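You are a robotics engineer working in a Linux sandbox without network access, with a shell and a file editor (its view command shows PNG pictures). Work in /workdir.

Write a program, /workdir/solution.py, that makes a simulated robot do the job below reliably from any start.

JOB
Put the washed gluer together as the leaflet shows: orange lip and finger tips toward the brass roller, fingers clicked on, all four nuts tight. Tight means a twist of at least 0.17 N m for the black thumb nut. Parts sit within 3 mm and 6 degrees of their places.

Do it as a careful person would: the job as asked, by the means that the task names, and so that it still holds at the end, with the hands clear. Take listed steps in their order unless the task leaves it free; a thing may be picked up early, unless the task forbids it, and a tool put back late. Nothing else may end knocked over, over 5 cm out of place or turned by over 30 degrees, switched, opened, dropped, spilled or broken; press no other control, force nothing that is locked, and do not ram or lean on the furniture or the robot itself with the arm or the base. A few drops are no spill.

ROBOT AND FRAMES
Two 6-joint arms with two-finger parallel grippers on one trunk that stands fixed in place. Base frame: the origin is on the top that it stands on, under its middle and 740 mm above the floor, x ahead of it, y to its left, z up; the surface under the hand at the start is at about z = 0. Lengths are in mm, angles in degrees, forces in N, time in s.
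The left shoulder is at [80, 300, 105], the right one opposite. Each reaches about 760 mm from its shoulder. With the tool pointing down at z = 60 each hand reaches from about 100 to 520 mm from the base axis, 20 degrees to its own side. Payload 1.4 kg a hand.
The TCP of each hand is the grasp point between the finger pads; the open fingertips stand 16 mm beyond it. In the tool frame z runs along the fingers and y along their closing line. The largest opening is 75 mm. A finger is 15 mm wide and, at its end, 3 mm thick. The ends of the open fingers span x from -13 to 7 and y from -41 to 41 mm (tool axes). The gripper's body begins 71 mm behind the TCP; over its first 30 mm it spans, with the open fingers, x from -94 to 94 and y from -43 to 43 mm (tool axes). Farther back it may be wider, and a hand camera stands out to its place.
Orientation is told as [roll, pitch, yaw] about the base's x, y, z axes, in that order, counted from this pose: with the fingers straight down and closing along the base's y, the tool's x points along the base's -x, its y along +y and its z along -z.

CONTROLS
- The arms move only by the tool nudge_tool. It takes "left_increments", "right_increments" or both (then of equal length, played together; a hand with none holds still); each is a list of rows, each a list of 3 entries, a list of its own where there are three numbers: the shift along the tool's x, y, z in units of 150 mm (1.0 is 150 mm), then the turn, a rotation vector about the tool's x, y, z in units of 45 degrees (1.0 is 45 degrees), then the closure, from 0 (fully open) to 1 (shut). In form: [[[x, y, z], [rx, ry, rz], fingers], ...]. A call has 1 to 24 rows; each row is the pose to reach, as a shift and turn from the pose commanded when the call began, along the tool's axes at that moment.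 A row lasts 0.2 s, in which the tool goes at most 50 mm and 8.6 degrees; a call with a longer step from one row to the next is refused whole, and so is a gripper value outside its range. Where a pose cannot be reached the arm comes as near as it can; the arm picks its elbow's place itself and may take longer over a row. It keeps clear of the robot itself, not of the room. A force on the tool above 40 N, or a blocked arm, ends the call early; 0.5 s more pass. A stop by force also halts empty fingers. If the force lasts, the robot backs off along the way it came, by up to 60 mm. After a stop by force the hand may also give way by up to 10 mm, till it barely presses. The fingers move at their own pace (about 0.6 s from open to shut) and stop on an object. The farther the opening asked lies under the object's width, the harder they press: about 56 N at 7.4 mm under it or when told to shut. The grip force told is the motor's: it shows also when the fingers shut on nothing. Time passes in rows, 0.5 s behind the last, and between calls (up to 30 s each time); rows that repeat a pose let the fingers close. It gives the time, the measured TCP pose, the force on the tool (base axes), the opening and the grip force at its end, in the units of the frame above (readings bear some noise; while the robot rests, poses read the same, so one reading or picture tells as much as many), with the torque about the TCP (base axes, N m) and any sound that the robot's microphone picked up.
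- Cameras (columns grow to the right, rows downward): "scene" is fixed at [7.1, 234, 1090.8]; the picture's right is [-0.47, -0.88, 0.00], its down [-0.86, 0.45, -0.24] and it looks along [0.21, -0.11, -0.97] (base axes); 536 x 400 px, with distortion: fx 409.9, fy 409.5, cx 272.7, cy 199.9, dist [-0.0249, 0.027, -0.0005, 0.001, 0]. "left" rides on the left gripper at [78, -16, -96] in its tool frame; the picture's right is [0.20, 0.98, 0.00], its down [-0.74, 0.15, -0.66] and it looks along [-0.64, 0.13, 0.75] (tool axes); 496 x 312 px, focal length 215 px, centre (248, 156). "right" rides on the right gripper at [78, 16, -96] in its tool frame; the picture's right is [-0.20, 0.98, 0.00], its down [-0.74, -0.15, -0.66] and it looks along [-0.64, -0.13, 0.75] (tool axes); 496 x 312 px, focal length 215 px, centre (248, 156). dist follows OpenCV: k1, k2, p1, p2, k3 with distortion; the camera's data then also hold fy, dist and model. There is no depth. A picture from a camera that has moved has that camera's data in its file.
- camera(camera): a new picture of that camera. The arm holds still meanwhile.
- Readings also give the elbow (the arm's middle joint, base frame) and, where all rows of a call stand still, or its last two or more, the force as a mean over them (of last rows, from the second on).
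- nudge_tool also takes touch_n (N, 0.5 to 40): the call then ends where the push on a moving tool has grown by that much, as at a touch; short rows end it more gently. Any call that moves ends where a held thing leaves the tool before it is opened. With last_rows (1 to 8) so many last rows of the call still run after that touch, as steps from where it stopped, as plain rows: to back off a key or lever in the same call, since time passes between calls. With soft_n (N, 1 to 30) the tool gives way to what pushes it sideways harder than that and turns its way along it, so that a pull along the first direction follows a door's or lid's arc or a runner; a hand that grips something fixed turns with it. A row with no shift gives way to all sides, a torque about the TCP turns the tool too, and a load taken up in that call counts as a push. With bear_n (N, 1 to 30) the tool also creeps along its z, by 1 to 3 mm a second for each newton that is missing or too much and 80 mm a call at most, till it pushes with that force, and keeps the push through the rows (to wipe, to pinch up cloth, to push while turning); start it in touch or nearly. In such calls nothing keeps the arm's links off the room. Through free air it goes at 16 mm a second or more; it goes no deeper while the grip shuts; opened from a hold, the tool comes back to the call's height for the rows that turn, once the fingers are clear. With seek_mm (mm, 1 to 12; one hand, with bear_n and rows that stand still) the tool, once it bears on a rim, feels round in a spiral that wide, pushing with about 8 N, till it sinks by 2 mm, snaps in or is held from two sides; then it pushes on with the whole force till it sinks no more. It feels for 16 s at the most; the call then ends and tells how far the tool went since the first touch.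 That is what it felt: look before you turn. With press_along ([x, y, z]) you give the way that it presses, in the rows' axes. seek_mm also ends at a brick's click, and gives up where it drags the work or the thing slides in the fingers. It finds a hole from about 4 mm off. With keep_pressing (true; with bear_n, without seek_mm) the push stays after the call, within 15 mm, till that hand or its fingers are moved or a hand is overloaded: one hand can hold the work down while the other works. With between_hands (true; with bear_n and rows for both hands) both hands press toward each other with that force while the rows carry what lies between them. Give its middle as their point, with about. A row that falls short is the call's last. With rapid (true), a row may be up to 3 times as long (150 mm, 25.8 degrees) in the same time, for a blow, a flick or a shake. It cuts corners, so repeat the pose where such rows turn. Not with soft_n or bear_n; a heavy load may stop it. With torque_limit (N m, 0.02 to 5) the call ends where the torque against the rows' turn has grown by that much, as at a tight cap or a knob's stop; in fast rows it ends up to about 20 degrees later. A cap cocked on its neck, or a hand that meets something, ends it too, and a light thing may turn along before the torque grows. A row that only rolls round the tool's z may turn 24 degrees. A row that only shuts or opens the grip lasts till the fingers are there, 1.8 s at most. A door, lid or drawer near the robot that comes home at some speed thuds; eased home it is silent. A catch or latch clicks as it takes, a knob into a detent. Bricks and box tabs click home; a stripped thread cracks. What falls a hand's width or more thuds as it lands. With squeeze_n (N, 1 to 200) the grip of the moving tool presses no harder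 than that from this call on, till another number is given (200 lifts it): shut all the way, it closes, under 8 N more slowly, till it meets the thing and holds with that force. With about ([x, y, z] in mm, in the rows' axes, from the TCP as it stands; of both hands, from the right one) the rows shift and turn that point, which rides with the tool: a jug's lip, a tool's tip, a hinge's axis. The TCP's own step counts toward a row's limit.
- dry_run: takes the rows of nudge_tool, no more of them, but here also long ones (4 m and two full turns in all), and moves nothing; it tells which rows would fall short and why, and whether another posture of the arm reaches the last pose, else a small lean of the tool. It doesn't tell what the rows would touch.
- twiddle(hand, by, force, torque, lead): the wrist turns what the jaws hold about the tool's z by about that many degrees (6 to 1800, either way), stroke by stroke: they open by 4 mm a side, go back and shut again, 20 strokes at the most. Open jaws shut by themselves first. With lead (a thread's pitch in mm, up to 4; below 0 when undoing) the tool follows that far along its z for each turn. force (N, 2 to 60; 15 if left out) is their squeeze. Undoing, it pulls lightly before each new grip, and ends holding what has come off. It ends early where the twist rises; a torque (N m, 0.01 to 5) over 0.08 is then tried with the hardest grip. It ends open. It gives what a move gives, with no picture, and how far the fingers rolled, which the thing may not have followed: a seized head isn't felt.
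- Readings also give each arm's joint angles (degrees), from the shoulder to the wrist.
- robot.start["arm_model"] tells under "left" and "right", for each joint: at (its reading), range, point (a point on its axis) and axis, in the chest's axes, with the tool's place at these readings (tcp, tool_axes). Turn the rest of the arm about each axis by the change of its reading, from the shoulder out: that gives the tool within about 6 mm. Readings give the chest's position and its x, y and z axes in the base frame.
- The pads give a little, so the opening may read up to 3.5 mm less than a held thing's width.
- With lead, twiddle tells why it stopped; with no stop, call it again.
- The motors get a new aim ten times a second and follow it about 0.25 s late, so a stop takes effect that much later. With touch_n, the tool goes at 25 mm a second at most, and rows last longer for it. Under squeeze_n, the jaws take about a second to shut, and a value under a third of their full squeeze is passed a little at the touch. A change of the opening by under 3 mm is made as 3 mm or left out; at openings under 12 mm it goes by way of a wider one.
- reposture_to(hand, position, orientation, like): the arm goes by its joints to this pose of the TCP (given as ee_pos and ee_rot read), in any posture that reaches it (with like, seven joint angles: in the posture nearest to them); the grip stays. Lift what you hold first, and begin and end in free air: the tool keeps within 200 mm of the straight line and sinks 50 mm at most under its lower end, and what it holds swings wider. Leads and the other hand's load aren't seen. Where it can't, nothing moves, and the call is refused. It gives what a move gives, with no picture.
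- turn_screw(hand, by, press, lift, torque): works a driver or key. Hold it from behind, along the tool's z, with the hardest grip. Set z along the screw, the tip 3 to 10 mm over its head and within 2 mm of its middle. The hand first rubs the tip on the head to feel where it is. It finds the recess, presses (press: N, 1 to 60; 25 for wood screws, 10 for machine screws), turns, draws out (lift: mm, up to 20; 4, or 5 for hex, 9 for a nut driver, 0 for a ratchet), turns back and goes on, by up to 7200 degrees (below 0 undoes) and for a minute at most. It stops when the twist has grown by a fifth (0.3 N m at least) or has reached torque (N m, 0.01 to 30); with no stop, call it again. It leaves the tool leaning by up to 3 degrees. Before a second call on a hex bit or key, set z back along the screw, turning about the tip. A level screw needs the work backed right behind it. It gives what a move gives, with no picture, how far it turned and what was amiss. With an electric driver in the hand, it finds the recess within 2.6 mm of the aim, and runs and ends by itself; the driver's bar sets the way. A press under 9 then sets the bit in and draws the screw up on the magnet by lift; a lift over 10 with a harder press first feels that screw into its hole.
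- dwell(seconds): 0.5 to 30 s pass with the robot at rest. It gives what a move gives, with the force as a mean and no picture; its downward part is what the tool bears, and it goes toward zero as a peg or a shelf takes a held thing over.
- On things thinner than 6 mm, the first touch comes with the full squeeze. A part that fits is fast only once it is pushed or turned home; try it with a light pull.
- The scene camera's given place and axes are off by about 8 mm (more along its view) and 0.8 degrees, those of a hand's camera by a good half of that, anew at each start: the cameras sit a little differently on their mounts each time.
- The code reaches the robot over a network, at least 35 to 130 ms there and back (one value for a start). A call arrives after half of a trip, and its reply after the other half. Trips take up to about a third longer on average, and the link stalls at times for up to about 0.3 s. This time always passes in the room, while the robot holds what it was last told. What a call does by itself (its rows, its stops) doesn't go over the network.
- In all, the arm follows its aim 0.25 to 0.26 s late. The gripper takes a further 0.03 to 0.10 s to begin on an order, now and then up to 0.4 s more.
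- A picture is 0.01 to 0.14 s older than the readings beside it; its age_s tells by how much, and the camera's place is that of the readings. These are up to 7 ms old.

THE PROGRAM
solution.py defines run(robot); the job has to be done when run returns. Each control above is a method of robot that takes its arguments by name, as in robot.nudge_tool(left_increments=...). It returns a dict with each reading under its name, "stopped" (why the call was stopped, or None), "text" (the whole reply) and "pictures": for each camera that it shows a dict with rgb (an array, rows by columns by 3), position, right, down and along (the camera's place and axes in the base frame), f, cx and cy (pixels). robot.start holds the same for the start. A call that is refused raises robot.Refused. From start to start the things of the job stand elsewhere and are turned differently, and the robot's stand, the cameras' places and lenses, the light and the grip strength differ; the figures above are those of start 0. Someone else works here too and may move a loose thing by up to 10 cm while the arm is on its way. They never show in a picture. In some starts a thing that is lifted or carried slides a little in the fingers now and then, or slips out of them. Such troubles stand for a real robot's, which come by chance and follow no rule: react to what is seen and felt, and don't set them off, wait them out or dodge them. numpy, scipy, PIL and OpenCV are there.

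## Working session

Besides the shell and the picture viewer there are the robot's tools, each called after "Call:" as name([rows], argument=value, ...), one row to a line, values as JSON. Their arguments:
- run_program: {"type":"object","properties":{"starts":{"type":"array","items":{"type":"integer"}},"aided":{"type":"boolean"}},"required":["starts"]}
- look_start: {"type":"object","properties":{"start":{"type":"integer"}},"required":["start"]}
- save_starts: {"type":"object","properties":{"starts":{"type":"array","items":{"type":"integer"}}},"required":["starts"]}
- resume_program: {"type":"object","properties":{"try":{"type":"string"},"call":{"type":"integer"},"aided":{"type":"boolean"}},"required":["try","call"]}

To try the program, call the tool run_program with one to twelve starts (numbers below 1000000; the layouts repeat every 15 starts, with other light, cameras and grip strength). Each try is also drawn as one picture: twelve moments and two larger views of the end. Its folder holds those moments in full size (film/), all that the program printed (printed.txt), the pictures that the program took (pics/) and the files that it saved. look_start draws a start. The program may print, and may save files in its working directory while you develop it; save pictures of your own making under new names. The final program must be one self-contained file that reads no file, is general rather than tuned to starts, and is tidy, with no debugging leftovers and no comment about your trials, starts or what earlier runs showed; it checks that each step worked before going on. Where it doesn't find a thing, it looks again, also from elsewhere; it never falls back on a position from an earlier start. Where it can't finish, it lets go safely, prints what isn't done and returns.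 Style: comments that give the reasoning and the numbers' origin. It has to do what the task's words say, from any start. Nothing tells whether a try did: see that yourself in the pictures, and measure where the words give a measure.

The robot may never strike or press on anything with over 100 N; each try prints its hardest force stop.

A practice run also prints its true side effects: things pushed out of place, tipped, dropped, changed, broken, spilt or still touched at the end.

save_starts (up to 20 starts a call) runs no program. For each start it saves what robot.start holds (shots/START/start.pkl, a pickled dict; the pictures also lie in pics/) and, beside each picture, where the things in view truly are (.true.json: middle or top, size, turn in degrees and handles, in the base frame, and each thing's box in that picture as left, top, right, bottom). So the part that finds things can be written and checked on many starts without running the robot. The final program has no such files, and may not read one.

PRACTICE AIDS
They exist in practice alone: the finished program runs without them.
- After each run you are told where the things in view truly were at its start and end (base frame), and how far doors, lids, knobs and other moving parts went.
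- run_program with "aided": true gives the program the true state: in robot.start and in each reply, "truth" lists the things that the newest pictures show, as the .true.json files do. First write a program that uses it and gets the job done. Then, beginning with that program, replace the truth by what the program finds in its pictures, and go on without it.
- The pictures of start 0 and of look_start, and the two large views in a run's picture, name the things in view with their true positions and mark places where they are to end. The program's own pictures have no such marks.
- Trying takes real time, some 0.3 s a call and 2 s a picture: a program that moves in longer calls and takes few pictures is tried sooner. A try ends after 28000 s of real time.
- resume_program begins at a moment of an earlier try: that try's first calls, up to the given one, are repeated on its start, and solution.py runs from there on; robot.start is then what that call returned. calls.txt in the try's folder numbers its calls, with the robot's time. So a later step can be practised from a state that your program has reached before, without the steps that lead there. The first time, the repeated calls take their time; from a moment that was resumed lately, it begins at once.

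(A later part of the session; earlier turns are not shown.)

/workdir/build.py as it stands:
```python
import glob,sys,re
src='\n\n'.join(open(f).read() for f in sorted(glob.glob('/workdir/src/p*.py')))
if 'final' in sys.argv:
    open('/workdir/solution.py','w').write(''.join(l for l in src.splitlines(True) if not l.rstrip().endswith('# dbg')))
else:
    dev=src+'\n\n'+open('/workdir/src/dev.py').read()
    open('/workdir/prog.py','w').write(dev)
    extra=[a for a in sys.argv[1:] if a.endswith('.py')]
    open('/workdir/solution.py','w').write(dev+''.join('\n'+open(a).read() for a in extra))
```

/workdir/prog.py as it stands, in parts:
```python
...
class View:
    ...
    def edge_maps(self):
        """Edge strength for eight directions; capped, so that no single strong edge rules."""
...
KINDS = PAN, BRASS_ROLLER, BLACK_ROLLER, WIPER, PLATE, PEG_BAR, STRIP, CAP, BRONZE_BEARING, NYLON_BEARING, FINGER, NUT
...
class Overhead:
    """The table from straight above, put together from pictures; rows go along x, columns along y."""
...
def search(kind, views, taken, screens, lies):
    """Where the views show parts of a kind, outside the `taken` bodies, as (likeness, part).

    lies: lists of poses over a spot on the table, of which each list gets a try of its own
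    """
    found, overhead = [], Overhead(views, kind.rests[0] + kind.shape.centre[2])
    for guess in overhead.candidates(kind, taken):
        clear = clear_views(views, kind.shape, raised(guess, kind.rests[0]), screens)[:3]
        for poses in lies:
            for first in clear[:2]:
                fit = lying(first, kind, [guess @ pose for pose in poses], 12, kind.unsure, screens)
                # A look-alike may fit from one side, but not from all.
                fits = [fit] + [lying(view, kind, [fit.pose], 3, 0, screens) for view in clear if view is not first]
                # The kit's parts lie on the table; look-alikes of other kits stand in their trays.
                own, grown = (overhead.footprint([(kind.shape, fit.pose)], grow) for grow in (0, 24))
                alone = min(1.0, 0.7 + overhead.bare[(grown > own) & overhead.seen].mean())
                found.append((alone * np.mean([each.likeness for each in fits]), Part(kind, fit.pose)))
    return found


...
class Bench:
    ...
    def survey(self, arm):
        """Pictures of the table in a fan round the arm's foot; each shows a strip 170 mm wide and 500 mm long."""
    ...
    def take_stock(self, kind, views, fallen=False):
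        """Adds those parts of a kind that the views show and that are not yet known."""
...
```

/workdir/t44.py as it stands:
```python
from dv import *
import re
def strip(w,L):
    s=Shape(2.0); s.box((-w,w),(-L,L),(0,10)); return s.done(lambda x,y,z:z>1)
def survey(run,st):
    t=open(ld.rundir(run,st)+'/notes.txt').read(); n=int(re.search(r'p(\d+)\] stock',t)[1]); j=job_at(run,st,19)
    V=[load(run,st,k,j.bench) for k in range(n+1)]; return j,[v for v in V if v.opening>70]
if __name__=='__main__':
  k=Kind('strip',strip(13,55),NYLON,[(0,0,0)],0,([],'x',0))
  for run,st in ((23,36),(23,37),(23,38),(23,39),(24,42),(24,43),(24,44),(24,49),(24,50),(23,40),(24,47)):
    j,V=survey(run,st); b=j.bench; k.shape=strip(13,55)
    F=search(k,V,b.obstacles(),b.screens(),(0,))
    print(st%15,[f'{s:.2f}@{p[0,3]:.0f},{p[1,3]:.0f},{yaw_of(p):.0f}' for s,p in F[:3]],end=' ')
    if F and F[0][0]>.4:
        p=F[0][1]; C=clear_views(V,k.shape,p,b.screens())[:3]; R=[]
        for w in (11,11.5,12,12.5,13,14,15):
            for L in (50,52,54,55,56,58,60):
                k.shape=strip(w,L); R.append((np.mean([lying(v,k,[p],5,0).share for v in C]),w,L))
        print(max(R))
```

```bash
cd /workdir && cat src/p7_handling.py
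```

```text
# ---------------------------------------------------------------------------------------------
# Picking up and putting in
# ---------------------------------------------------------------------------------------------

# Offsets (mm) to try when a part does not go in; the fits leave about 0.5 mm each way.
SEARCH = [(0, 0), (0, 0), (0, 0.8), (0, -0.8), (0.8, 0), (-0.8, 0), (0, 1.6), (0, -1.6), (0.9, 0.9), (-0.9, -0.9),
          (0.9, -0.9), (-0.9, 0.9), (1.6, 0), (-1.6, 0)]
SEARCH_TIPPED = [(x, 0) for x in (0, 0.8, -0.8, 1.6, -1.6, 0, 2.4, -2.4)]  # tipping has taken care of y
PADS = (1.6, 0, 9)  # the middle of the fingertips' hold, in the tool's axes


class Handler:
    def __init__(self, bench):
        self.bench = bench

    # Measuring

    def see_frame(self, view, extra=()):
        """The frame's pose in the axes of this picture, in which the arm's remaining errors cancel."""
        bench = self.bench

        def fit_from(start, sigma, anchor, expected=None):
            others = [(shape, start @ inv(bench.frame) @ pose) for shape, pose in bench.assembly()] + list(extra)
            return view.fit(FRAME, start, sigma, anchor, others, (5, 4, 3, 2, 1.5, 1.5), expected)

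        # The calibrated arm is still off by a millimetre or two, enough for a single fit to catch on wrong edges.
        fit = max((fit_from(shift(*offset) @ bench.frame, sigmas(1.5, 0.3), view.tool, bench.frame)
                   for offset in grid(2, 2, view.tool[:3, :3].T)),
                  key=lambda each: each.share - 0.01 * gap(view.tool, each.pose @ inv(bench.frame) @ view.tool)[0])
        note('  frame', fit.share, fit.count, untwist(inv(view.tool) @ fit.pose @ inv(bench.frame) @ view.tool) * U)  # dbg
        if fit.share > 0.65 or fit.count < 80:
            return fit.pose
        # It stands loose, so it may have been shifted.
        starts = view.sweep(FRAME, [bench.frame @ turn(yaw=yaw) for yaw in range(-20, 21, 2)], grid(100, 2.5), count=6)
        wide = max((fit_from(start, sigmas((5, 5, 1.5), (0.3, 0.3, 2)), start) for start in starts),
                   key=lambda each: each.share * (each.count > 80))
        note('  WIDE frame', wide.share, wide.count, untwist(inv(bench.frame) @ wide.pose) * U)  # dbg
        if wide.share > max(0.7, fit.share + 0.15):
            if gap(wide.pose, bench.frame)[0] > 4:
                bench.move_frame(wide.pose)
            return wide.pose
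        if fit.share < 0.45:
            raise Trouble("the frame is not where it was")
        return fit.pose

    def see_lying(self, view, part, reach):
        """Refines the pose of a loose part."""
        kind, before, others, guesses = part.kind, part.pose, self.bench.obstacles([part]), [part.pose]
        if is_flat(part.pose):
            rest = min((*kind.rests, kind.floor), key=lambda z: abs(z - part.pose[2, 3]))
            # The arm may be 3 mm higher or lower than it reads; only a large part's size in the picture shows that.
            guesses = [shift(*part.pose[:2, 3], rest + z) @ turn(yaw=yaw_of(part.pose))
                       for z in ((-3, -1.5, 0, 1.5) if kind.shape.radius > 60 else (0,))]
        fit = lying(view, kind, guesses, 12 if part.fallen else reach, reach, others)
        note('  lying', fit.share, fit.likeness, fit.count, untwist(inv(part.pose) @ fit.pose) * U)  # dbg
        if kind.toppled and (part.fallen or fit.likeness < 0.6):
            # Its sides look much alike: from close by, the right one wins by 0.06 or more.
            bar = max(0.7, fit.likeness + 0.04)
            spots = [shift(*fit.pose[:2, 3]) @ turn(yaw=yaw_of(fit.pose) + yaw) for yaw in (0, 180)]
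            for side in kind.sides():
                for poses in side.flat() + (side.propped() if kind.upright is FINGER else []):
                    other = lying(view, side, [spot @ pose for spot in spots for pose in poses], 12, min(90, side.unsure), others)
                    note('  side', getattr(side, 'label', 'up'), other.likeness, tilt_of(other.pose)) if other.likeness > bar - 0.15 else None  # dbg
                    if other.likeness > bar and (is_flat(other.pose) or clearance([(side.shape, other.pose)], others) < 4):
                        fit, part.kind, bar = other, side, other.likeness
        if fit.likeness < 0.5:
            self.bench.lose(part, part.pose)
            raise Trouble("it is not where it was")
        part.pose = fit.pose
        if part.kind is not kind or gap(part.pose, before)[1] > 20:
            raise Trouble("it lies otherwise than it seemed")

    def see_held(self, view, part):
        """Finds a held part's place in the hand. Flat pads leave it free to slide in x and z and to swing about y."""
        expected = view.tool @ part.grasped
        sight = view.tool @ shift(*PADS) @ turn(pitch=-35)  # its z is the camera's line of sight
        # Blur changes a small part's size by 1 to 3 %, so its distance is trusted to the grasp, not to the picture.
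        fit = view.fit(part.shape, view.tool @ part.in_hand, sigmas((1, 0.3, 0.2), (0.5, 1, 0.5)), sight, expected=expected)
        for swing, slide in ((15, 9), (50, 24)):
            angles = grid(swing, min(4, np.degrees(2 / part.shape.radius)), [[1]])[:, 0]
            swung = [view.tool @ about(PADS, turn(pitch=angle)) @ inv(view.tool) @ expected for angle in angles]
            starts = view.sweep(part.shape, swung, grid(slide, 1.0, view.tool[:3, [0, 2]].T), count=5)
            slid = max((view.fit(part.shape, start, sigmas((3, 0.3, 1.5), (0.7, 4, 0.7)), sight, expected=expected)
                        for start in starts), key=lambda each: each.share)
            note('  held', 'SLID' if slid.share > max(0.6, fit.share + 0.1) else '', '%.0f/%.0f' % (100 * fit.share, 100 * slid.share), untwist(inv(sight) @ (slid if slid.share > max(0.6, fit.share + 0.1) else fit).pose @ inv(expected) @ sight) * U)  # dbg
            if slid.share > max(0.6, fit.share + 0.1):
                fit, part.grasped = slid, inv(view.tool) @ slid.pose
            if fit.share > 0.6:  # the right place gives 0.7 or more
                break
        part.in_hand = inv(view.tool) @ fit.pose
        return fit.share > 0.5

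    def see_seat(self, view, part, seat):
        """The pose of a part's seat in the axes of this picture."""
        held = [(part.shape, view.tool @ part.in_hand if part.pose is None else part.pose)]
        frame = self.see_frame(view, held)
        if part.kind is FINGER:  # the peg bar has 0.8 mm of play, which the pegs share
            bar = frame @ PEG_BAR.seats[0]
            others = held + [(FRAME, frame)] + self.bench.assembly(but=PEG_BAR)
            fit = view.fit(PEG_BAR.shape, bar, sigmas((0.5, 0.8, 0.4), (0.2, 0.5, 0.2)), others=others)
            note('  pegs', fit.share, fit.count, untwist(inv(bar) @ fit.pose) * U)  # dbg
            frame = fit.pose @ inv(PEG_BAR.seats[0])
        return frame @ seat

    def see_fitted(self, view, part):
        """A part's seat in the axes of this picture, and how high over it the part stands (None if it is not there)."""
        target = self.see_seat(view, part, part.seat)
        others = [(FRAME, target @ inv(part.seat))] + self.bench.assembly(but=part.kind)
        fits = [view.fit(part.shape, raised(target, z), sigmas((0.5, 0.5, 2), 0.7), others=others) for z in range(0, 25, 3)]
        fit = max(fits, key=lambda each: each.share - 0.005 * abs(each.pose[2, 3] - target[2, 3]))
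        note('  fitted', fit.share, fit.count, fit.pose[2, 3] - target[2, 3])  # dbg
        return target, fit.pose[2, 3] - target[2, 3] if fit.share > 0.55 else None

    def see_loose(self, view, part, reach):
        """Refines the pose of a part that is to be picked up, be it from the table or from the frame."""
        if part.seat is None:
            return self.see_lying(view, part, reach)
        target, height = self.see_fitted(view, part)
        if height is None:
            self.bench.lose(part, part.pose)
            raise Trouble("it is not in the frame")
        part.pose = raised(target, height)

    def height_seen(self, arm, part, limit):
        """How high a part stands over its seat (infinite if it is not there). Over `limit`, more views are asked."""
        least = np.inf
        for yaw in (None, 0, 60, -60):
            view = arm.picture() if yaw is None else self.bench.look_at(arm, part.pose[:3, 3], 190, yaws=(yaw,))
            height = None if view is None else self.see_fitted(view, part)[1]
            least = least if height is None else min(least, height)
            if least < limit:
                break
        return least

    # Picking up

    def pick(self, part, grip):
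        bench, arm, kind = self.bench, grip.arm, part.kind
        hover, slack = grip.access(part)
        bench.make_room(arm)
        bench.travel(arm, arm.needs(raised(part.pose @ grip.tool, hover)))
        arm.set_grip(grip.width + slack)
        self.see_loose(arm.picture(), part, 7)
        arm.go(raised(part.pose @ grip.tool, 6))
        self.see_loose(arm.picture(), part, 3)
        arm.straight(part.pose @ grip.tool, step=3, push=0.7)  # without the push, friction leaves it 1.4 mm short
        note('  at grasp', arm.lag)  # dbg
        arm.set_grip(0)
        note('  closed', arm.opening, arm.lag, DEV['reply'][arm.side + '_finger_force'])  # dbg
        if not grip.width - 4 < arm.opening < grip.width + 3:
            raise Trouble("the fingers did not get hold of it")
        # The pads centre the part and square it up.
        miss = untwist(inv(arm.pose) @ part.pose @ grip.tool)
        part.in_hand = part.grasped = twist(miss * [1, 0, 1, 0, 1, 0]) @ inv(grip.tool)
        if part.seat is None:
            part.taken_from = part.pose
        arm.held, arm.stop, part.pose, part.seat, part.width = part, "", None, None, grip.width
        arm.weight, arm.load_point = kind.weight, moved(part.in_hand, part.shape.centre)
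        arm.go(raised(arm.pose_at(arm.goal), hover), tolerance=1.2)
        note('  lifted', arm.weight, arm.opening)  # dbg
        self.look_at_held(arm)

    def look_at_held(self, arm):
        view = arm.picture()
        if not self.see_held(view, arm.held):
            raise Trouble("it does not sit in the fingers as it should")
        return view

    # Putting down

    def let_go(self, arm, pose, rise):
        part = arm.held
        arm.relax(0.0)
        arm.set_grip(part.width + RELEASE_GAP)
        arm.held, part.pose, arm.load_point = None, pose, np.zeros(3)
        note('  released', arm.lag)  # dbg
        arm.rise(rise)

    def lower_onto_table(self, arm, pose):
        part = arm.held
        self.bench.travel(arm, arm.needs(raised(pose, HOVER) @ inv(part.in_hand)))
        self.see_held(arm.picture(), part)
        arm.go(raised(pose, 8) @ inv(part.in_hand))
        arm.straight(raised(pose, -3) @ inv(part.in_hand), step=3)
        note('  down', arm.lag)  # dbg

    def put_down(self, arm, pose):
        self.lower_onto_table(arm, pose)
        self.let_go(arm, shift(*(arm.pose @ arm.held.in_hand)[:2, 3], pose[2, 3]) @ turn(yaw=yaw_of(pose)), HOVER)

    def tumble(self, arm, pose):
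        """Stands a toppled part on an edge and draws the fingers out along their length. A look has to show how it fell."""
        part = arm.held
        self.lower_onto_table(arm, pose)
        self.let_go(arm, pose, 0)
        self.bench.lose(part, pose)
        arm.straight(arm.pose_at(arm.goal) @ shift(z=-25), step=3)
        arm.rise(HOVER)

    # Putting in

    def line_up(self, arm, seat, offset):
        """Brings the held part to an offset from its seat, and gives the seat's pose as this arm sees it."""
        part, target = arm.held, self.bench.frame @ seat
        for _ in range(3):
            arm.go(target @ offset @ inv(part.in_hand), tolerance=1.2)
            view = self.look_at_held(arm)
            target = self.see_seat(view, part, seat)
            distance, angle = gap(target @ offset, view.tool @ part.in_hand)
            note('  line up', untwist(inv(target @ offset) @ view.tool @ part.in_hand) * U)  # dbg
            if distance < 3 and angle < 1.5:
                break
        return target

    def height_over(self, arm, target):
        return (inv(target) @ arm.pose @ arm.held.in_hand)[2, 3]

    def tipped_way(self, arm, seat):
        """Offsets from the seat that get a part between walls which leave under 1 mm of play and have no lead-in.

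        Tipped, its low side goes in while the other is 10 mm higher. Slid against the low side's wall, it has all
        its play at the other side, which then comes down.
        """
        part, kind, obstacles = arm.held, arm.held.kind, self.bench.obstacles()
        steps = [(-4, kind.entry + 10, 1), (-4, kind.ledge - 0.5, 1), (3.5, kind.ledge - 0.5, 1),
                 (2.5, kind.ledge - 6, 0), (0, kind.ledge - 6, 0)]  # toward the low side, height, share of the tip
        ways = []
        for end in SIGNS:
            for side in SIGNS if kind.tip[1] else (0,):
                way = [shift(kind.aside + side * toward, end * toward, z) @ turn(*share * np.multiply(kind.tip, (-end, side)))
                       for toward, z, share in steps]
                tools = [self.bench.frame @ seat @ offset @ inv(part.in_hand) for offset in way]
                joints = [arm.joints_for(tool, arm.goal) for tool in tools]
                if all(q is not None for q in joints):
                    room = min(clearance(hand_bodies(tool, arm.opening), obstacles, 4.0) for tool in tools)
                    ways.append((min(arm.spare(q) for q in joints) + 3 * room, way))
                    note('  way', end, side, room, min(arm.spare(q) for q in joints))  # dbg
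        if not ways:
            raise Trouble("it is out of reach")
        return max(ways, key=lambda each: each[0])[1]

    def tip_in(self, arm, target, way):
        """Follows a tipped way; gives up where the low side has caught, since pressing would swing it in the fingers."""
        log = []  # dbg
        for offset in way[1:]:
            arm.straight(target @ offset @ inv(arm.held.in_hand), step=2.5)
            if self.height_over(arm, target) > arm.held.kind.ledge + 2:
                arm.shake()
            log.append('%.1f,%.1f,%.1f,%.1f,%.1f,%.1f' % tuple(untwist(inv(target) @ arm.pose @ arm.held.in_hand) * U))  # dbg
            if self.height_over(arm, target) > arm.held.kind.ledge + 2:
                note('  end first CAUGHT', *log)  # dbg
                return False
        note('  end first', *log)  # dbg
        return True

    def sink(self, arm, target):
        """Lowers the held part onto its seat with a few newtons, shaking it where it is held up."""
        stalls, height = 0, self.height_over(arm, target)
        log = []  # dbg
        while stalls < 3 and height > 1.0:
            # The arm yields 2 mm to a newton, so 9 mm of lead press with 4.5 N at most.
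            goal = max(height - 9, -3)
            arm.straight(raised(target, goal) @ inv(arm.held.in_hand), step=3, push=1.5 * stalls, shake=stalls > 0)
            before, height = height, self.height_over(arm, target)
            stalls = 0 if height < before - 5 else stalls + 1
            log.append('%.1f,%.1f,%.1f' % tuple(untwist(inv(target) @ arm.pose @ arm.held.in_hand)[:3]))  # dbg
        note('  sink', *log)  # dbg
        return height

    def feel_along(self, arm, target, height):
        """Slides a part that stands on its peg to and fro along the line of sight, where its place is least sure."""
        along = arm.pose[:3, 0] * [1, 1, 0]
        log = []  # dbg
        for reach in (4, -5, 6, 0):
            arm.straight(shift(*along / norm(along) * reach) @ raised(target, height) @ inv(arm.held.in_hand), step=1, push=1.5)
            log.append('%.1f,%.1f,%.1f' % tuple(untwist(inv(target) @ arm.pose @ arm.held.in_hand)[:3]))  # dbg
            if self.height_over(arm, target) < height - 2:
                break
        note('  feel', *log)  # dbg
        return self.sink(arm, target)

    def click_on(self, arm, most):
        """Presses a finger onto its peg, harder and harder till it snaps."""
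        force = 4.0
        while force < most and not arm.snapped:
            force += 3
            arm.follow([arm.goal] * 2, push=force)
        note('  push', force, arm.snapped)  # dbg
        for force in np.arange(force, 0, -4):
            arm.follow([arm.goal], push=force)

    def press_home(self, arm, part):
        """Clicks a finger that stands loose on its peg, with the fingertips on its top to either side of the hole."""
        arm.set_grip(6)
        top = raised(self.see_seat(arm.picture(), part, part.seat), 13.7)[:3, 3]
        tool = arm.pose_at(arm.goal)
        corner = min(moved(tool, [(-3.8, 0, 16), (7, 0, 16)]), key=lambda point: point[2])
        tool = shift(*top - corner) @ tool
        arm.go(raised(tool, 7), tolerance=0.6)
        arm.straight(raised(tool, -1), step=2)
        self.click_on(arm, 34)  # short of the 40 N at which the robot stops itself
        arm.relax(0.0)
        arm.rise(part.kind.entry + 14)

    def approach(self, arm, seat):
        """Carries the held part to just above its guides."""
        bench, part = self.bench, arm.held
        offset = shift(seat[0, 0] * part.kind.aside, 0, part.kind.entry + 14)

        def goal():
            return arm.needs(bench.frame @ seat @ offset @ inv(part.in_hand))

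        # Before it goes down among the posts, a look shows whether it has slid or the frame has been shifted.
        column = bench.column(arm, goal())
        above = next((q for q in column if lowest(bench.bodies(arm, arm.pose_at(q))) > STUD_TOP + 10), column[-1])
        if above is not column[0]:
            bench.travel(arm, above)
            view = self.look_at_held(arm)
            self.see_frame(view, [(part.shape, view.tool @ part.in_hand)])
        bench.travel(arm, goal())
        self.line_up(arm, seat, offset)

    def insert(self, arm, seat):
        """Lowers the held part into its guides till it is felt to be down, or heard to click."""
        part, kind = arm.held, arm.held.kind
        self.approach(arm, seat)
        for dx, dy in SEARCH_TIPPED if kind.ledge else SEARCH:
            way = self.tipped_way(arm, seat) if kind.ledge else [shift(z=kind.entry + 4.5)]
            target = shift(dx, dy) @ self.line_up(arm, seat, way[0])
            arm.go(target @ way[0] @ inv(part.in_hand), tolerance=0.8 if kind.ledge else 0.5)
            if kind.ledge and not self.tip_in(arm, target, way):
                continue
            height = self.sink(arm, target)
            if kind is FINGER and height > 3.5 and not arm.snapped:
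                height = self.feel_along(arm, target, height)
            if kind is FINGER and height < 4:
                self.click_on(arm, 25)  # harder, and it slides in the fingertips
            if height < kind.proud + 2 or kind is FINGER and arm.snapped:  # caught on a rim, it is 3.6 mm high or more
                return
            arm.straight(raised(target, kind.entry + 4) @ inv(part.in_hand), step=4)
        raise Trouble("it does not go in")

    def put_in(self, arm, seat):
        part, kind = arm.held, arm.held.kind
        arm.snapped = False
        try:
            self.insert(arm, seat)
        except Trouble:
            if not (kind is FINGER and arm.snapped):  # lifted after its click, a finger would take the peg bar along
                raise
        part.seat = seat
        self.let_go(arm, raised(self.bench.frame @ seat, kind.proud), kind.entry + 14)
        if kind is FINGER:
            for _ in range(2):
                with suppress(Trouble):
                    if not arm.snapped:
                        self.press_home(arm, part)
            part.fitted = arm.snapped
        else:
            part.fitted = self.height_seen(arm, part, kind.proud + 3) < kind.proud + 3
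        self.see_fitted(arm.picture(), part) if kind is FINGER else None  # dbg
        if not part.fitted:
            raise Trouble("it does not sit in its place")

    def empty_hand(self, arm, places):
        """After trouble: finds out whether the hand still holds its part, and if so puts it down at one of the places."""
        part = arm.held
        if part:
            arm.relax(part.kind.weight)
            if "left the tool" in arm.stop or abs(arm.opening - part.width) > 4:
                self.bench.lose(part, arm.pose @ part.in_hand)
                arm.held, arm.load_point = None, np.zeros(3)
        arm.stop = ""
        if arm.held:
            place = next(places, None)
            if place is None:
                raise Trouble("there is no place to put it down")
            self.put_down(arm, place)
        elif arm.grip == 0:
            arm.relax(0.0)
            arm.set_grip(arm.opening + RELEASE_GAP)

    def set_down_here(self, arm):
        """The last resort: lowers the held part till something bears it, and lets go."""
        for _ in range(40):
            arm.straight(raised(arm.pose_at(arm.goal), -6), step=3)
            if arm.lag[2] > 6:
                break
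        self.let_go(arm, arm.pose @ arm.held.in_hand, HOVER)
```

```bash
cd /workdir && cat src/p8_nuts.py src/p9_job.py
```

```text
# ---------------------------------------------------------------------------------------------
# Tightening a thumb nut
# ---------------------------------------------------------------------------------------------

PITCH = 1.0
# Twists (N m) beyond the arm's own friction, whose reading scatters by 0.05. The job asks for 0.17.
SNUG, TIGHT = 0.15, 0.3


class NutTurner:
    """Turns a nut clockwise on its stud, stroke by stroke. The hand may lean, so the whole arm takes part."""

    def __init__(self, handler, nut, grip, yaws):
        self.handler, self.bench, self.nut, self.grip, self.arm = handler, handler.bench, nut, grip, grip.arm
        self.first, self.last, self.yaw = yaws[0], yaws[-1], yaws[0]
        self.centre, self.height = (self.bench.frame @ nut.seat)[:3, 3], NUT.proud
        self.idle = 0.0  # what the arm reads as twist with empty fingers

    def tool(self, yaw, height):
        return shift(*self.centre) @ shift(z=height) @ turn(yaw=yaw) @ self.grip.tool

    def swing(self, yaw, push=0.0):
        """Swings the hand about the stud, and gives the twist that it then meets."""
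        path = [self.arm.goal]
        for each in np.linspace(self.yaw, yaw, int(abs(yaw - self.yaw) / 7.5) + 2)[1:]:
            path.append(self.arm.needs(self.tool(each, self.height), path[-1]))
        self.arm.follow(path[1:], push)
        self.yaw = yaw
        return self.arm.torque - self.idle

    def take_up(self):
        """Brings the open fingers round the nut."""
        arm = self.arm
        self.bench.make_room(arm)
        self.bench.travel(arm, arm.needs(self.tool(self.first, NUT_HOVER)))
        arm.set_grip(self.grip.width + STROKE_GAP)
        arm.go(self.tool(self.first, NUT_HOVER))
        target, height = self.handler.see_fitted(arm.picture(), self.nut)
        self.centre = target[:3, 3]
        if height is None:
            if self.handler.height_seen(arm, self.nut, 25) > 25:
                self.bench.lose(self.nut, self.nut.pose)
            raise Trouble("it is not seen on its stud")
        self.height = np.clip(height, 0, NUT.proud)
        arm.go(self.tool(self.first, self.height))
        self.idle = np.median([self.swing(yaw) for yaw in np.linspace(self.first, self.last, 6)[1:]])
        note('  idle', self.idle, self.first - self.last)  # dbg

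    def stroke(self, squeeze, step, enough):
        """Turns the nut in steps till `enough` says so of the twists met, and lets go. Gives these twists."""
        arm, twists = self.arm, []
        self.swing(self.first)
        lag = arm.lag  # dbg
        if norm(arm.lag) > 1.5:  # while the fingers hold the nut, the commanded pose creeps by a millimetre or so
            arm.correct_aim()
        note('  back', lag, arm.lag, arm.q - arm.goal)  # dbg
        arm.set_grip(0, squeeze)
        if abs(arm.opening - self.grip.width) > 4:
            raise Trouble("the fingers did not get hold of it")
        while self.yaw > self.last and not enough(np.array(twists)):
            yaw = max(self.last, self.yaw - step)
            self.height = max(0.0, self.height - PITCH * (self.yaw - yaw) / 360)
            twists.append(self.swing(yaw, push=1.5))  # the push makes the thread start
        note('  stroke', squeeze, '%.1f' % self.height, *['%.0f' % (100 * t) for t in twists])  # dbg
        arm.follow([arm.q])  # unwinds the arm, which would spring round when the fingers open
        arm.set_grip(self.grip.width + STROKE_GAP)
        return np.array(twists)

    def tighten(self):
        def snug(twists):
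            return (twists > SNUG).any()

        def tight(twists):
            return (twists > TIGHT).sum() > 1

        self.take_up()
        self.arm.aim_known = False
        # The thread may take a turn to start, and the height is seen to within 2 mm.
        for _ in range(int((self.height + 4) / PITCH * 360 / (self.first - self.last)) + 2):
            # A squeeze of 40 N slips at about 0.4 N m, so it cannot overdo it. But pads that slip far work their way
            # off the nut, so the steps get short near the end.
            if snug(self.stroke(40, 60 if self.height > 1.5 else 20, snug)):
                if tight(self.stroke(200, 4, lambda twists: tight(twists) or len(twists) > 8 and not snug(twists))):
                    self.arm.rise(NUT_HOVER)
                    if self.handler.height_seen(self.arm, self.nut, 2.5) > 2.5:
                        raise Trouble("it binds before it is down")
                    self.nut.tight, self.nut.pose = True, self.bench.frame @ self.nut.seat
                    return
        raise Trouble("it does not come tight")
# ---------------------------------------------------------------------------------------------
# The job
# ---------------------------------------------------------------------------------------------

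# The leaflet's order. Each part drops in from above and is in the way of those before it.
ORDER = PAN, BRONZE_BEARING, BRASS_ROLLER, WIPER, PEG_BAR, FINGER, NYLON_BEARING, BLACK_ROLLER, CAP, NUT, PLATE
MOVES = 24  # for one seat, counting stops on the way and tries that fail


class Job:
    def __init__(self, robot):
        self.bench = Bench(robot)
        self.planner, self.handler = Planner(self.bench), Handler(self.bench)
        self.troubles = Trouble, robot.Refused
        self.arm = self.bench.arms[0]  # the one that worked last

    def part_in(self, seat):
        return next((part for part in self.bench.parts if part.fitted and gap(part.seat, seat)[0] < 1), None)

    def find_again(self, kind, seat):
        """Looks for missing parts: one that got away over its seat may have dropped into it."""
        bench = self.bench
        point = bench.last_seen.get(kind, bench.frame[:3, 3])
        if kind in bench.last_seen and norm((point - (bench.frame @ seat)[:3, 3])[:2]) < 20:
            part = Part(kind, bench.frame @ seat)
            part.seat, part.taken_from = seat, None
            height = self.handler.height_seen(self.arm, part, kind.proud + 3)
            if height < 25:
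                part.fitted = height < kind.proud + 3 and kind is not FINGER  # a finger still needs its click
                bench.parts.append(part)
        if bench.missing(kind):
            bench.look_round(kind, point)

    def check_strip(self):
        """Makes sure of the strip's place before the feed plate is put on it."""
        bench = self.bench
        if bench.missing(STRIP):
            bench.look_round(STRIP, next(part for part in bench.parts if part.kind is PLATE).pose[:3, 3])
        for strip in [part for part in bench.parts if part.kind is STRIP]:
            arm = min(bench.arms, key=lambda arm: norm(strip.pose[:3, 3] - arm.foot))
            bench.make_room(arm)
            if view := bench.look_at(arm, strip.pose[:3, 3], 230):
                self.handler.see_lying(view, strip, 7)

    def move(self, kind, seat):
        """Takes a part of this kind to the seat, or a step toward it."""
        bench, handler = self.bench, self.handler
        if bench.missing(kind):
            self.find_again(kind, seat)
            if self.part_in(seat):
                return
        loose = [part for part in bench.parts if part.kind.upright is kind and part.seat is None]
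        if kind is PLATE and loose and loose[0].pose[2, 3] < 3:
            self.check_strip()
        try:
            plan = self.planner.next_move(kind, seat)
        except Trouble:
            for part in bench.parts:
                part.refused.clear()  # a grip that failed once is better than none
            for part in loose:
                bench.lose(part, part.pose)  # it may have been seen wrongly from afar
            raise
        note('==', kind.name, plan.grip.key, plan.purpose == 'seat', plan.purpose, getattr(plan.part.kind, 'label', ''), untwist(plan.target) * U)  # dbg
        self.arm, seat = plan.grip.arm, inv(bench.frame) @ plan.target
        plan.part.refused.add(plan.grip.key)  # till it has worked
        handler.pick(plan.part, plan.grip)
        if plan.purpose == "seat":
            handler.put_in(self.arm, seat)
        elif plan.purpose == "rest":
            handler.put_down(self.arm, plan.target)
        else:
            handler.tumble(self.arm, plan.target)
        plan.part.refused.clear()

    def empty_hands(self):
        for arm in self.bench.arms:
            places = self.planner.resting_places(arm)
            for _ in range(4):
                try:
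                    self.handler.empty_hand(arm, places)
                    break
                except self.troubles as trouble:
                    note('TROUBLE in recovery', trouble)  # dbg
                    continue
            else:
                raise Trouble("a hand cannot put down what it holds")

    def check_frame(self):
        view = self.bench.look_at(self.arm, moved(self.bench.frame, (0, 0, 40)), 260)
        if view is not None:
            self.handler.see_frame(view)

    def fill(self, kind, seat):
        """Works on one seat till its part is in, and tight if it is a nut."""
        reason = "it took too many moves"
        troubles = 0
        for _ in range(MOVES):
            part = self.part_in(seat)
            try:
                if troubles > 1:  # perhaps the frame has been shifted
                    troubles = 0
                    self.check_frame()
                if part is None:
                    self.move(kind, seat)
                elif kind is NUT and not part.tight:
                    grip, yaws = self.planner.strokes(part)
                    note('== turn nut', grip.key, True)  # dbg
                    self.arm = grip.arm
                    part.refused.add(grip.key)  # another try gets another grip
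                    NutTurner(self.handler, part, grip, yaws).tighten()
                else:
                    return
            except self.troubles as trouble:
                note('TROUBLE', trouble)  # dbg
                reason, troubles = str(trouble), troubles + 1
                self.empty_hands()
        raise Trouble(f"{kind.name}: {reason}")

    def withdraw(self):
        for arm in self.bench.arms:
            try:
                if arm.held:
                    self.handler.set_down_here(arm)
                self.bench.park(arm)
            except self.troubles:
                with suppress(*self.troubles):
                    arm.rise(60)


def run(robot):
    job = Job(robot)
    DEV['world'] = lambda: dict(frame=job.bench.frame, parts=[(p.kind.name + getattr(p.kind, 'label', ''), p.pose, p.in_hand, p.seat is not None) for p in job.bench.parts], leaflet=[p for _, p in job.bench.leaflet])  # dbg
    steps = [(kind, seat) for kind in ORDER for seat in kind.seats]
    try:
        job.bench.begin()
        while steps:
            checkpoint(job, len(steps))  # dbg
            job.fill(*steps[0])
            steps.pop(0)
        print("The gluer is put together.")
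    except job.troubles as trouble:
        # Later parts would shut out the one that is missing, so the work ends here.
        print(f"Stopped ({trouble}). Not done:", ", ".join(kind.name for kind, _ in steps))
    job.withdraw()
```

```bash
cd /workdir && for s in 51 52 53 54 57; do echo "== $s"; grep -n -E "TROUBLE|STOP|WIDE|DETOUR|CRASH|cpu|dry" runs/026_start$s/notes.txt | cut -c1-200 | head -30; done; free -m; nproc; df -h /workdir | tail -1
```

```text
== 51
818:[1491 p190] cpu 197.51 real 4766.99 clock 2868.90
== 52
173:[226 p56] STOP left stopped in row 5 (left hand): the held thing left the tool; the commanded pose is now the measured one []
174:[226 p56] TROUBLE stopped in row 5 (left hand): the held thing left the tool; the commanded pose is now the measured one
817:[1558 p195] cpu 206.30 real 4912.10 clock 2961.70
== 53
256:[323 p78]   WIDE frame 0.64 325 [ 4.5   3.3  -0.41  0.22  0.05 -0.04]
257:[323 p78] TROUBLE the frame is not where it was
353:[464 p101] TROUBLE the hand is held up
575:[923 p136] TROUBLE it does not go in
1030:[1872 p231]   WIDE frame 0.34 157 [15.3  -4.67 -1.91 -0.09  0.07  7.65]
1136:[2129 p252] cpu 249.44 real 6550.09 clock 3943.10
== 54
119:[142 p41] TROUBLE it is not where it was
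317:[423 p98] TROUBLE it is out of reach
846:[1551 p208] cpu 236.26 real 5053.05 clock 2897.70
== 57
562:[775 p157]   WIDE frame 0.36 264 [48.42 -7.84 -0.28  0.13 -0.05 -2.02]
567:[778 p158]   WIDE frame 0.34 322 [51.87 -7.26  0.44 -0.06  0.16 -6.2 ]
573:[790 p159]   WIDE frame 0.34 266 [53.45 -7.14 -1.97  0.36  0.11 -1.49]
872:[1622 p204] cpu 223.21 real 5144.82 clock 2990.00
               total        used        free      shared  buff/cache   available
Mem:            3984         290        3766          13         103        3694
Swap:              0           0           0
2
/dev/vda        252G  6.2G   75G   8% /
```

```bash
cd /workdir && python3 build.py final && wc solution.py && python3 -m pyflakes solution.py 2>&1 | head; grep -n -E "note\(|DEV|keep\(self|checkpoint|dbg|label" solution.py; awk 'length>125' solution.py | wc -l; awk 'length>120' solution.py | wc -l; for s in 55 56 58; do tail -n 3 runs/026_start$s/notes.txt | cut -c1-200; ls runs/026_start$s; done
```

```text
  2304  14467 115914 solution.py
python3.13: No module named pyflakes
5
18
[106 p33] errors [ 0.9   0.28 -0.74 -0.    0.73  3.17 -0.72  0.31 -1.21 -0.1   0.13 -0.12 -0.09 -0.12 -4.08  0.13 -0.59 -0.08] [-1.03  0.15 -0.14  1.26 -0.7  -1.28 -0.76 -0.13 -3.08  0.14  0.31 -0.01 
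[106 p33] stock glue pan 0.96@204,295,-1,5/0 0.44@221,-187,-0,-180/0
[106 p33] stock brass roller 0.87@326,311,24,-1/0
notes.txt
pics
printed.txt
replies.txt
solution.py
views
[106 p33] frame right 0.85 352 [ 0.08  0.17 -0.03 -0.09  0.11  0.01]
[106 p33] errors [ 1.23  0.27 -0.74 -2.11 -1.69  4.44 -0.51  0.19 -3.03 -0.07  0.12 -0.13 -0.25  4.87 -2.84  0.56 -0.46 -0.07] [-1.54  0.12 -1.07  1.66 -1.04  1.   -0.92 -0.07 -3.4   0.26  0.11  0.03 
[106 p33] stock glue pan 0.86@215,285,0,173/0 0.39@231,-192,-0,-6/0
notes.txt
pics
printed.txt
replies.txt
solution.py
views
[103 p32] stock red cap 0.98@163,-312,-1,170/0 0.94@196,477,-0,147/0
[103 p32] stock bronze bearing 0.87@369,500,-0,10/0 0.87@168,399,-0,164/0 0.59@377,548,-0,103/0
[103 p32] stock nylon bearing 0.91@474,-361,-0,-12/0 0.91@278,-382,-0,23/0 0.39@217,-140,-0,175/0
notes.txt
pics
printed.txt
replies.txt
solution.py
views
```

```bash
cd /workdir && cat t50.py; cat dv.py; dmesg 2>/dev/null | grep -i -E "oom|killed" | tail -12; cat runs/026_start55/printed.txt; for s in 51 52 53 54 55 56 57 58 59 60 61 62; do stat -c '%y %n' runs/026_start$s/notes.txt runs/026_start$s/views/031.pkl; done
```

```text
"""initial take_stock on recorded surveys with the current code"""
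from dv import *
import prog, re, sys
from t44 import survey
def test(run,st):
    j,V=survey(run,st); b=j.bench; old=[(p.kind.name,p.first_pose) for p in b.parts]
    b.parts=[]; b.fixtures=b.fixtures[:3]; L=[]
    prog.note=lambda *a: L.append(' '.join(str(x) for x in a))
    t0=time.time(); b.bare=Overhead(V,0)
    for k in KINDS: b.take_stock(k,V)
    out=f'{st}({st%15}) {time.time()-t0:.0f}s '
    for n,p in old:
        if not any(q.kind.name==n and gap(q.pose,p)[0]<3 for q in b.parts): out+=f' LOST {n}@{p[:3,3]}'
    for k in KINDS:
        if b.missing(k): out+=f' MISSING {k.name}'
    return out+'\n   '+'\n   '.join(l for l in L if re.search('strip|plate',l))
if __name__=='__main__':
    from multiprocessing import Pool
    for o in Pool(2).starmap(test,[(23,s) for s in (36,37,38,39,40)]+[(24,s) for s in (42,43,44,45,47,48,49,50)]): print(o)
from prog import *
import ld, time, pickle
from ld import grid as tiles, save, vd, nviews, small
def bench(st):
    class R: start=ld.start(st%15)
    return Bench(R)
def load(run,st,n,b=None,cal=None):
    d=vd(run,st,n); v=View(dict(d['pic'],rgb=d['rgb'])); v.q,v.opening,v.tool=d['q'],d['opening'],d['tool']; v.side=d['side']; v.truth=d['truth']; v.d=d
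    v.camera=v.tool@d['mount']; v.blockers=hand_bodies(inv(d['mount']),v.opening)[:3]
    if b is not None:
        v.arm=b.arms[d['side']=='right']; v.arm.mount_camera(v)
    return v
def draw(v,items,k=2,others=(),crop=None,gamma=.7):
    im=cv2.resize(ld.gam(v.rgb,gamma),None,fx=k,fy=k,interpolation=cv2.INTER_CUBIC); cols=[(255,255,0),(255,0,255),(0,255,255),(255,0,0),(255,255,255)]; pts=[]
    for i,(s,p) in enumerate(items):
        rows=v.visible_edges(s,p,[o for o in others if o[1] is not p])
        uv=(v.project_edges(rows,p)[1]+.5)*k if len(rows) else []
        for x,y in uv: im[int(y),int(x)]=cols[i%5]; pts.append((x,y))
    if crop is not None:
        c=(v.pixels(moved(inv(v.camera),np.array([crop[0]],float)))[0]*k).astype(int); w,h=crop[1]*k//2,crop[2]*k//2
        im=np.pad(im,((2000,2000),(2000,2000),(0,0)))[2000+c[1]-h:2000+c[1]+h,2000+c[0]-w:2000+c[0]+w]
    return np.ascontiguousarray(im[::-1,::-1])
def calibrated(run,st):
    b=bench(st); c=pickle.load(open(ld.rundir(run,st)+'/cal.pkl','rb')); b.frame=c['frame']
    for a,e,m in zip(b.arms,c['errors'],c['mounts']): a.set_errors(e); a.mount=m
    return b
def all_truth(run,st):
    T={}
    for n in range(nviews(run,st)):
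        for t in vd(run,st,n)['truth'] or []: T[t['name'],tuple(t['centre'])]=t
    return list(T.values())
def stocked(run,st):
    b=calibrated(run,st); V=[load(run,st,n,b) for n in range(nviews(run,st))]; V=[v for v in V if v.opening>70]
    L,P=pickle.load(open(ld.rundir(run,st)+'/found.pkl','rb')); K={k.name:k for k in KINDS}
    if run==12:
        for v in V: v.camera=raised(v.camera,2.1)
        for a in b.arms:
            e=a.errors.copy(); e[14]+=2.1; a.set_errors(e)
    b.leaflet=[(LEAFLET,l) for l in L]; b.parts=[Part(K[n],p) for n,p in P]; b.bare=Overhead(V,0)
    b.fixtures += [(CRADLE, part.pose) for part in b.parts if part.kind in (BRASS_ROLLER, BLACK_ROLLER)]
    return b
KN={k.name+getattr(e,'label',''):e for k in KINDS for e in [k]+k.toppled}
def scene(v):
    w=v.d['world']; items=[(FRAME,w['frame'])]; held=None
    for n,p,ih,f in w['parts']:
        if p is None: held=(KN[n].shape,v.tool@ih)
        elif f: items.append((KN[n].shape,p))
    return items,held
def job_at(run,st,left):
    class R: start=ld.start(st%15); Refused=KeyError
    j=Job(R); restore(j,ld.rundir(run,st),left); return j
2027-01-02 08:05:14.132860779 +0000 runs/026_start51/notes.txt
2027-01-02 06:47:55.490230508 +0000 runs/026_start51/views/031.pkl
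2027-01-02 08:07:41.432866992 +0000 runs/026_start52/notes.txt
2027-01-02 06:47:59.994642689 +0000 runs/026_start52/views/031.pkl
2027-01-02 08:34:43.532935409 +0000 runs/026_start53/notes.txt
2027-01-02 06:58:19.568691451 +0000 runs/026_start53/views/031.pkl
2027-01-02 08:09:38.924871947 +0000 runs/026_start54/notes.txt
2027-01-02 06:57:45.806202214 +0000 runs/026_start54/views/031.pkl
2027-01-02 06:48:15.248665962 +0000 runs/026_start55/notes.txt
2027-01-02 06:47:32.286209551 +0000 runs/026_start55/views/031.pkl
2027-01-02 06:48:11.492665804 +0000 runs/026_start56/notes.txt
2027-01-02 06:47:35.019711066 +0000 runs/026_start56/views/031.pkl
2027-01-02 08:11:10.620875815 +0000 runs/026_start57/notes.txt
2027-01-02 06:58:21.783644247 +0000 runs/026_start57/views/031.pkl
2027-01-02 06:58:32.716692006 +0000 runs/026_start58/notes.txt
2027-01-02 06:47:37.301431108 +0000 runs/026_start58/views/031.pkl
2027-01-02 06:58:16.096344529 +0000 runs/026_start59/notes.txt
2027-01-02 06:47:18.168663555 +0000 runs/026_start59/views/031.pkl
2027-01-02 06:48:05.152665536 +0000 runs/026_start60/notes.txt
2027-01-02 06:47:40.025736546 +0000 runs/026_start60/views/031.pkl
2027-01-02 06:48:15.388665968 +0000 runs/026_start61/notes.txt
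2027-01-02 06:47:35.573183562 +0000 runs/026_start61/views/031.pkl
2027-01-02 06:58:44.568692506 +0000 runs/026_start62/notes.txt
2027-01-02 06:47:21.387777256 +0000 runs/026_start62/views/031.pkl
```

```bash
cd /workdir && sed -n 235,275p runs/026_start53/notes.txt | cut -c1-190; echo ...; sed -n 335,365p runs/026_start53/notes.txt | cut -c1-190
```

```text
[304 p72]   fitted 0.90 241 0.32
[304 p72] step 14 clock 547.80
[304 p72] == peg bar ('right', (0, 20, 3), 270, 14) True seat  [390.19  57.82  40.8    0.     0.   179.49]
[308 p73]   lying 0.90 0.90 286 [-1.1  -1.49 -0.09 -0.03 -0.02 -0.23]
[309 p73]    go 0 [-0.2  -0.14  0.51] -0.03 [ 0.   -0.01  0.02 -0.04 -0.   -0.01]
[310 p74]   lying 0.81 0.81 292 [-0.16  1.03  0.76 -0.06 -0.03  0.03]
[311 p74]   at grasp [-2.67 -0.75 -0.31]
[312 p74]   closed 15.50 [-2.18 -0.75 -0.14] 58.40
[313 p74]    go 0 [-0.35 -0.21 -0.3 ] 1.55 [-0.   -0.01  0.02 -0.03 -0.01 -0.01]
[313 p74]   lifted 1.55 15.50
[314 p75]   held SLID 61/79 [ 0.25 -0.07  2.53  0.21 -1.34  0.01]
[317 p76]   held  69/70 [-0.1   0.02  0.03 -0.23  0.02 -0.08]
[317 p76]   frame 0.80 304 [-1.62 -0.6  -0.01  0.14 -0.13  0.01]
[320 p76]    go 0 [ 0.37 -0.33 -1.59] 1.61 [-0.   -0.    0.   -0.01 -0.02 -0.03]
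[321 p77]   held  59/68 [-0.1   0.03 -0.04 -0.16  0.04 -0.18]
[321 p77]   held  59/61 [-0.1   0.03 -0.04 -0.16  0.04 -0.18]
[321 p77]   frame 0.75 352 [-0.99 -2.39 -0.66  0.21 -0.18  0.14]
[321 p77]   line up [ 2.15  1.31 -2.48  0.35 -0.08  0.02]
[322 p77]    go 0 [-0.42  0.03  0.03] 1.64 [-0.01 -0.01  0.03 -0.03 -0.03 -0.03]
[323 p78]   held SLID 55/68 [-0.38  0.08 -3.09 -0.1   1.7  -0.18]
[323 p78]   frame 0.37 320 [-0.48  0.01  2.03  0.66 -0.1  -0.05]
[323 p78]   WIDE frame 0.64 325 [ 4.5   3.3  -0.41  0.22  0.05 -0.04]
[323 p78] TROUBLE the frame is not where it was
[327 p79]   held SLID 64/76 [ 0.33 -0.12  2.35  0.27 -0.84  0.02]
[330 p79]    go 2 [ 0.55 -0.37  0.44] 1.46 [ 0.02  0.    0.02 -0.06 -0.01 -0.  ]
[331 p79]   down [-0.97 -0.9   2.85]
[333 p79]   released [-0.51 -0.48  0.04]
[334 p79] == peg bar ('right', (0, 35, 3), 270, 14) True seat  [390.19  57.82  40.8    0.     0.   179.49]
[338 p80]   lying 0.92 0.92 301 [ 0.58  0.9  -0.44 -0.04  0.01  0.02]
[341 p80]    go 2 [ 0.02 -0.56  0.36] 0.12 [ 0.04  0.02 -0.02 -0.   -0.01  0.05]
[342 p81]   lying 0.80 0.80 300 [ 0.21  0.01  0.31  0.08 -0.02  0.19]
[343 p81]   at grasp [-0.3   0.22  1.47]
[344 p81]   closed 15.50 [-0.29 -0.35  0.02] 58.40
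[345 p81]    go 0 [-0.19 -0.04 -0.05] 1.54 [ 0.03  0.03 -0.03  0.01 -0.02  0.03]
[345 p81]   lifted 1.54 15.50
[346 p82]   held  71/80 [ 0.39  0.09  0.05  0.11 -0.31  0.1 ]
[349 p83]   held  74/82 [ 0.35  0.28  0.04 -0.02 -0.11 -0.08]
[349 p83]   frame 0.71 286 [-1.88  0.39  0.23  0.1  -0.32  0.22]
[354 p83]    go 2 [-0.98  0.18  1.68] 1.50 [-0.02  0.01  0.11 -0.03 -0.11 -0.11]
[355 p84]   held  72/76 [ 0.35  0.2   0.01 -0.11 -0.05 -0.2 ]
[355 p84]   frame 0.80 425 [-1.39 -0.31 -0.7   0.32 -0.19  0.1 ]
...
[447 p98]   pegs 0.90 201 [ 0.2   0.31  0.17 -0.01 -1.61  0.01]
[447 p98]   line up [ 1.04 -0.65 -1.17  0.08  1.55  0.19]
[451 p98]    go 3 [-0.92  0.38 -0.49] 0.46 [-0.08  0.    0.16 -0.18 -0.03 -0.04]
[452 p99]   held  82/77 [-0.29 -0.1   0.03  0.26  1.08  0.12]
[452 p99]   frame 0.83 252 [-1.08  0.27 -0.58  0.13 -0.15  0.2 ]
[452 p99]   pegs 0.89 196 [ 0.06  0.13  0.27  0.02 -1.66  0.04]
[452 p99]   line up [-0.94  0.74 -0.35  0.04 -0.24  0.03]
[455 p99]    go 2 [-0.26 -0.1  -0.8 ] 0.73 [-0.14  0.08 -0.11 -0.02 -0.1  -0.09]
[456 p100]   held  80/80 [-0.3  -0.02  0.03  0.11  1.09  0.04]
[456 p100]   frame 0.80 243 [-1.67  0.5  -1.5   0.15 -0.18  0.23]
[456 p100]   pegs 0.87 189 [-0.02  0.1   0.25  0.1  -1.61 -0.04]
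[456 p100]   line up [-0.61 -0.59 -3.01 -0.3   1.72  0.43]
[457 p100]    go 0 [0.22 0.64 0.93] 0.63 [-0.15  0.08 -0.13 -0.01 -0.12 -0.1 ]
[458 p101]   held  81/85 [-0.24 -0.12  0.02  0.06  1.39 -0.06]
[458 p101]   frame 0.86 242 [-1.18  0.16 -0.84  0.18 -0.13  0.21]
[458 p101]   pegs 0.87 193 [ 0.04  0.16  0.21  0.06 -1.7   0.01]
[458 p101]   line up [ 0.45  0.82  1.74  0.08 -0.03  0.  ]
[463 p101]    go 4 [-1.26 -1.75 -4.71] 0.94 [-0.13  0.12 -0.3   0.07 -0.19 -0.1 ]
[464 p101] TROUBLE the hand is held up
[471 p102]   held SLID 62/72 [ 0.22 -0.13  1.46 -0.27 -3.13 -0.13]
[473 p102]    go 1 [-0.27 -0.21 -0.91] 0.17 [-0.01  0.02 -0.04  0.02 -0.01 -0.04]
[474 p102]   down [-0.17 -1.1   2.34]
[476 p102]   released [ 0.27 -0.87  0.32]
[477 p102] == brass finger ('right', (0, 0, 3), 0, 21) True seat  [390.19  57.82  56.8    0.     0.    -0.51]
[481 p103]   lying 0.79 0.79 183 [ 3.6  -1.83  0.2   0.   -0.04 -0.21]
[482 p103]    go 0 [ 0.17 -0.53 -0.01] 0.01 [ 0.   -0.    0.01 -0.   -0.01  0.01]
[483 p104]   lying 0.73 0.73 183 [ 1.17 -0.91 -0.1   0.    0.03 -0.15]
[484 p104]   at grasp [-1.43 -0.15  1.73]
[485 p104]   closed 13.00 [-1.03 -0.36  1.72] 58.50
[486 p104]    go 0 [ 0.76  0.14 -0.1 ] 0.05 [ 0.   -0.03  0.07 -0.03 -0.01 -0.01]
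[486 p104]   lifted 0.05 13.00
```

```bash
cd /workdir && python3 build.py && cat t44.py | head -30; cat > t57.py <<'E'
from dv import *
import prog, resource, sys
from t44 import survey
def rss(): return resource.getrusage(resource.RUSAGE_SELF).ru_maxrss/1024
print('import',rss())
j,V=survey(26,51); b=j.bench; print('views',len(V),rss())
print({k:(v.dtype,v.nbytes/1e6) for k,v in vars(V[0]).items() if isinstance(v,np.ndarray)})
for v in V: v.edge_maps()
print('maps',rss(),V[0].oriented.dtype)
b.parts=[]; b.fixtures=b.fixtures[:3]
t0=time.time(); b.bare=Overhead(V,0); print('overhead',rss(),time.time()-t0)
for k in KINDS: b.take_stock(k,V); print(k.name,rss(),time.time()-t0)
E
OMP_NUM_THREADS=1 OPENBLAS_NUM_THREADS=1 python3 t57.py
```

```text
from dv import *
import re
def strip(w,L):
    s=Shape(2.0); s.box((-w,w),(-L,L),(0,10)); return s.done(lambda x,y,z:z>1)
def survey(run,st):
    t=open(ld.rundir(run,st)+'/notes.txt').read(); n=int(re.search(r'p(\d+)\] stock',t)[1]); j=job_at(run,st,19)
    V=[load(run,st,k,j.bench) for k in range(n+1)]; return j,[v for v in V if v.opening>70]
if __name__=='__main__':
  k=Kind('strip',strip(13,55),NYLON,[(0,0,0)],0,([],'x',0))
  for run,st in ((23,36),(23,37),(23,38),(23,39),(24,42),(24,43),(24,44),(24,49),(24,50),(23,40),(24,47)):
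    j,V=survey(run,st); b=j.bench; k.shape=strip(13,55)
    F=search(k,V,b.obstacles(),b.screens(),(0,))
    print(st%15,[f'{s:.2f}@{p[0,3]:.0f},{p[1,3]:.0f},{yaw_of(p):.0f}' for s,p in F[:3]],end=' ')
    if F and F[0][0]>.4:
        p=F[0][1]; C=clear_views(V,k.shape,p,b.screens())[:3]; R=[]
        for w in (11,11.5,12,12.5,13,14,15):
            for L in (50,52,54,55,56,58,60):
                k.shape=strip(w,L); R.append((np.mean([lying(v,k,[p],5,0).share for v in C]),w,L))
        print(max(R))
import 103.2578125
views 30 260.43359375
{'rgb': (dtype('uint8'), 0.464256), 'centre': (dtype('float64'), 1.6e-05), 'size': (dtype('int64'), 1.6e-05), 'camera': (dtype('float64'), 0.000128), 'image': (dtype('float32'), 1.857024), 'colour': (dtype('float32'), 1.857024), 'q': (dtype('float64'), 4.8e-05), 'tool': (dtype('float64'), 0.000128)}
maps 403.29296875 float32
overhead 426.37890625 0.5218222141265869
glue pan 448.078125 2.25435733795166
brass roller 448.59765625 3.7296340465545654
black roller 448.59765625 5.1863672733306885
wiper bar 489.05078125 7.004683494567871
feed plate 489.05078125 9.037565469741821
peg bar 489.05078125 10.380948781967163
strip 489.05078125 11.284087657928467
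red cap 489.05078125 12.44127368927002
bronze bearing 489.05078125 14.013294696807861
nylon bearing 489.05078125 15.599130153656006
brass finger 489.05078125 17.61422824859619
thumb nut 489.05078125 18.381006002426147
```

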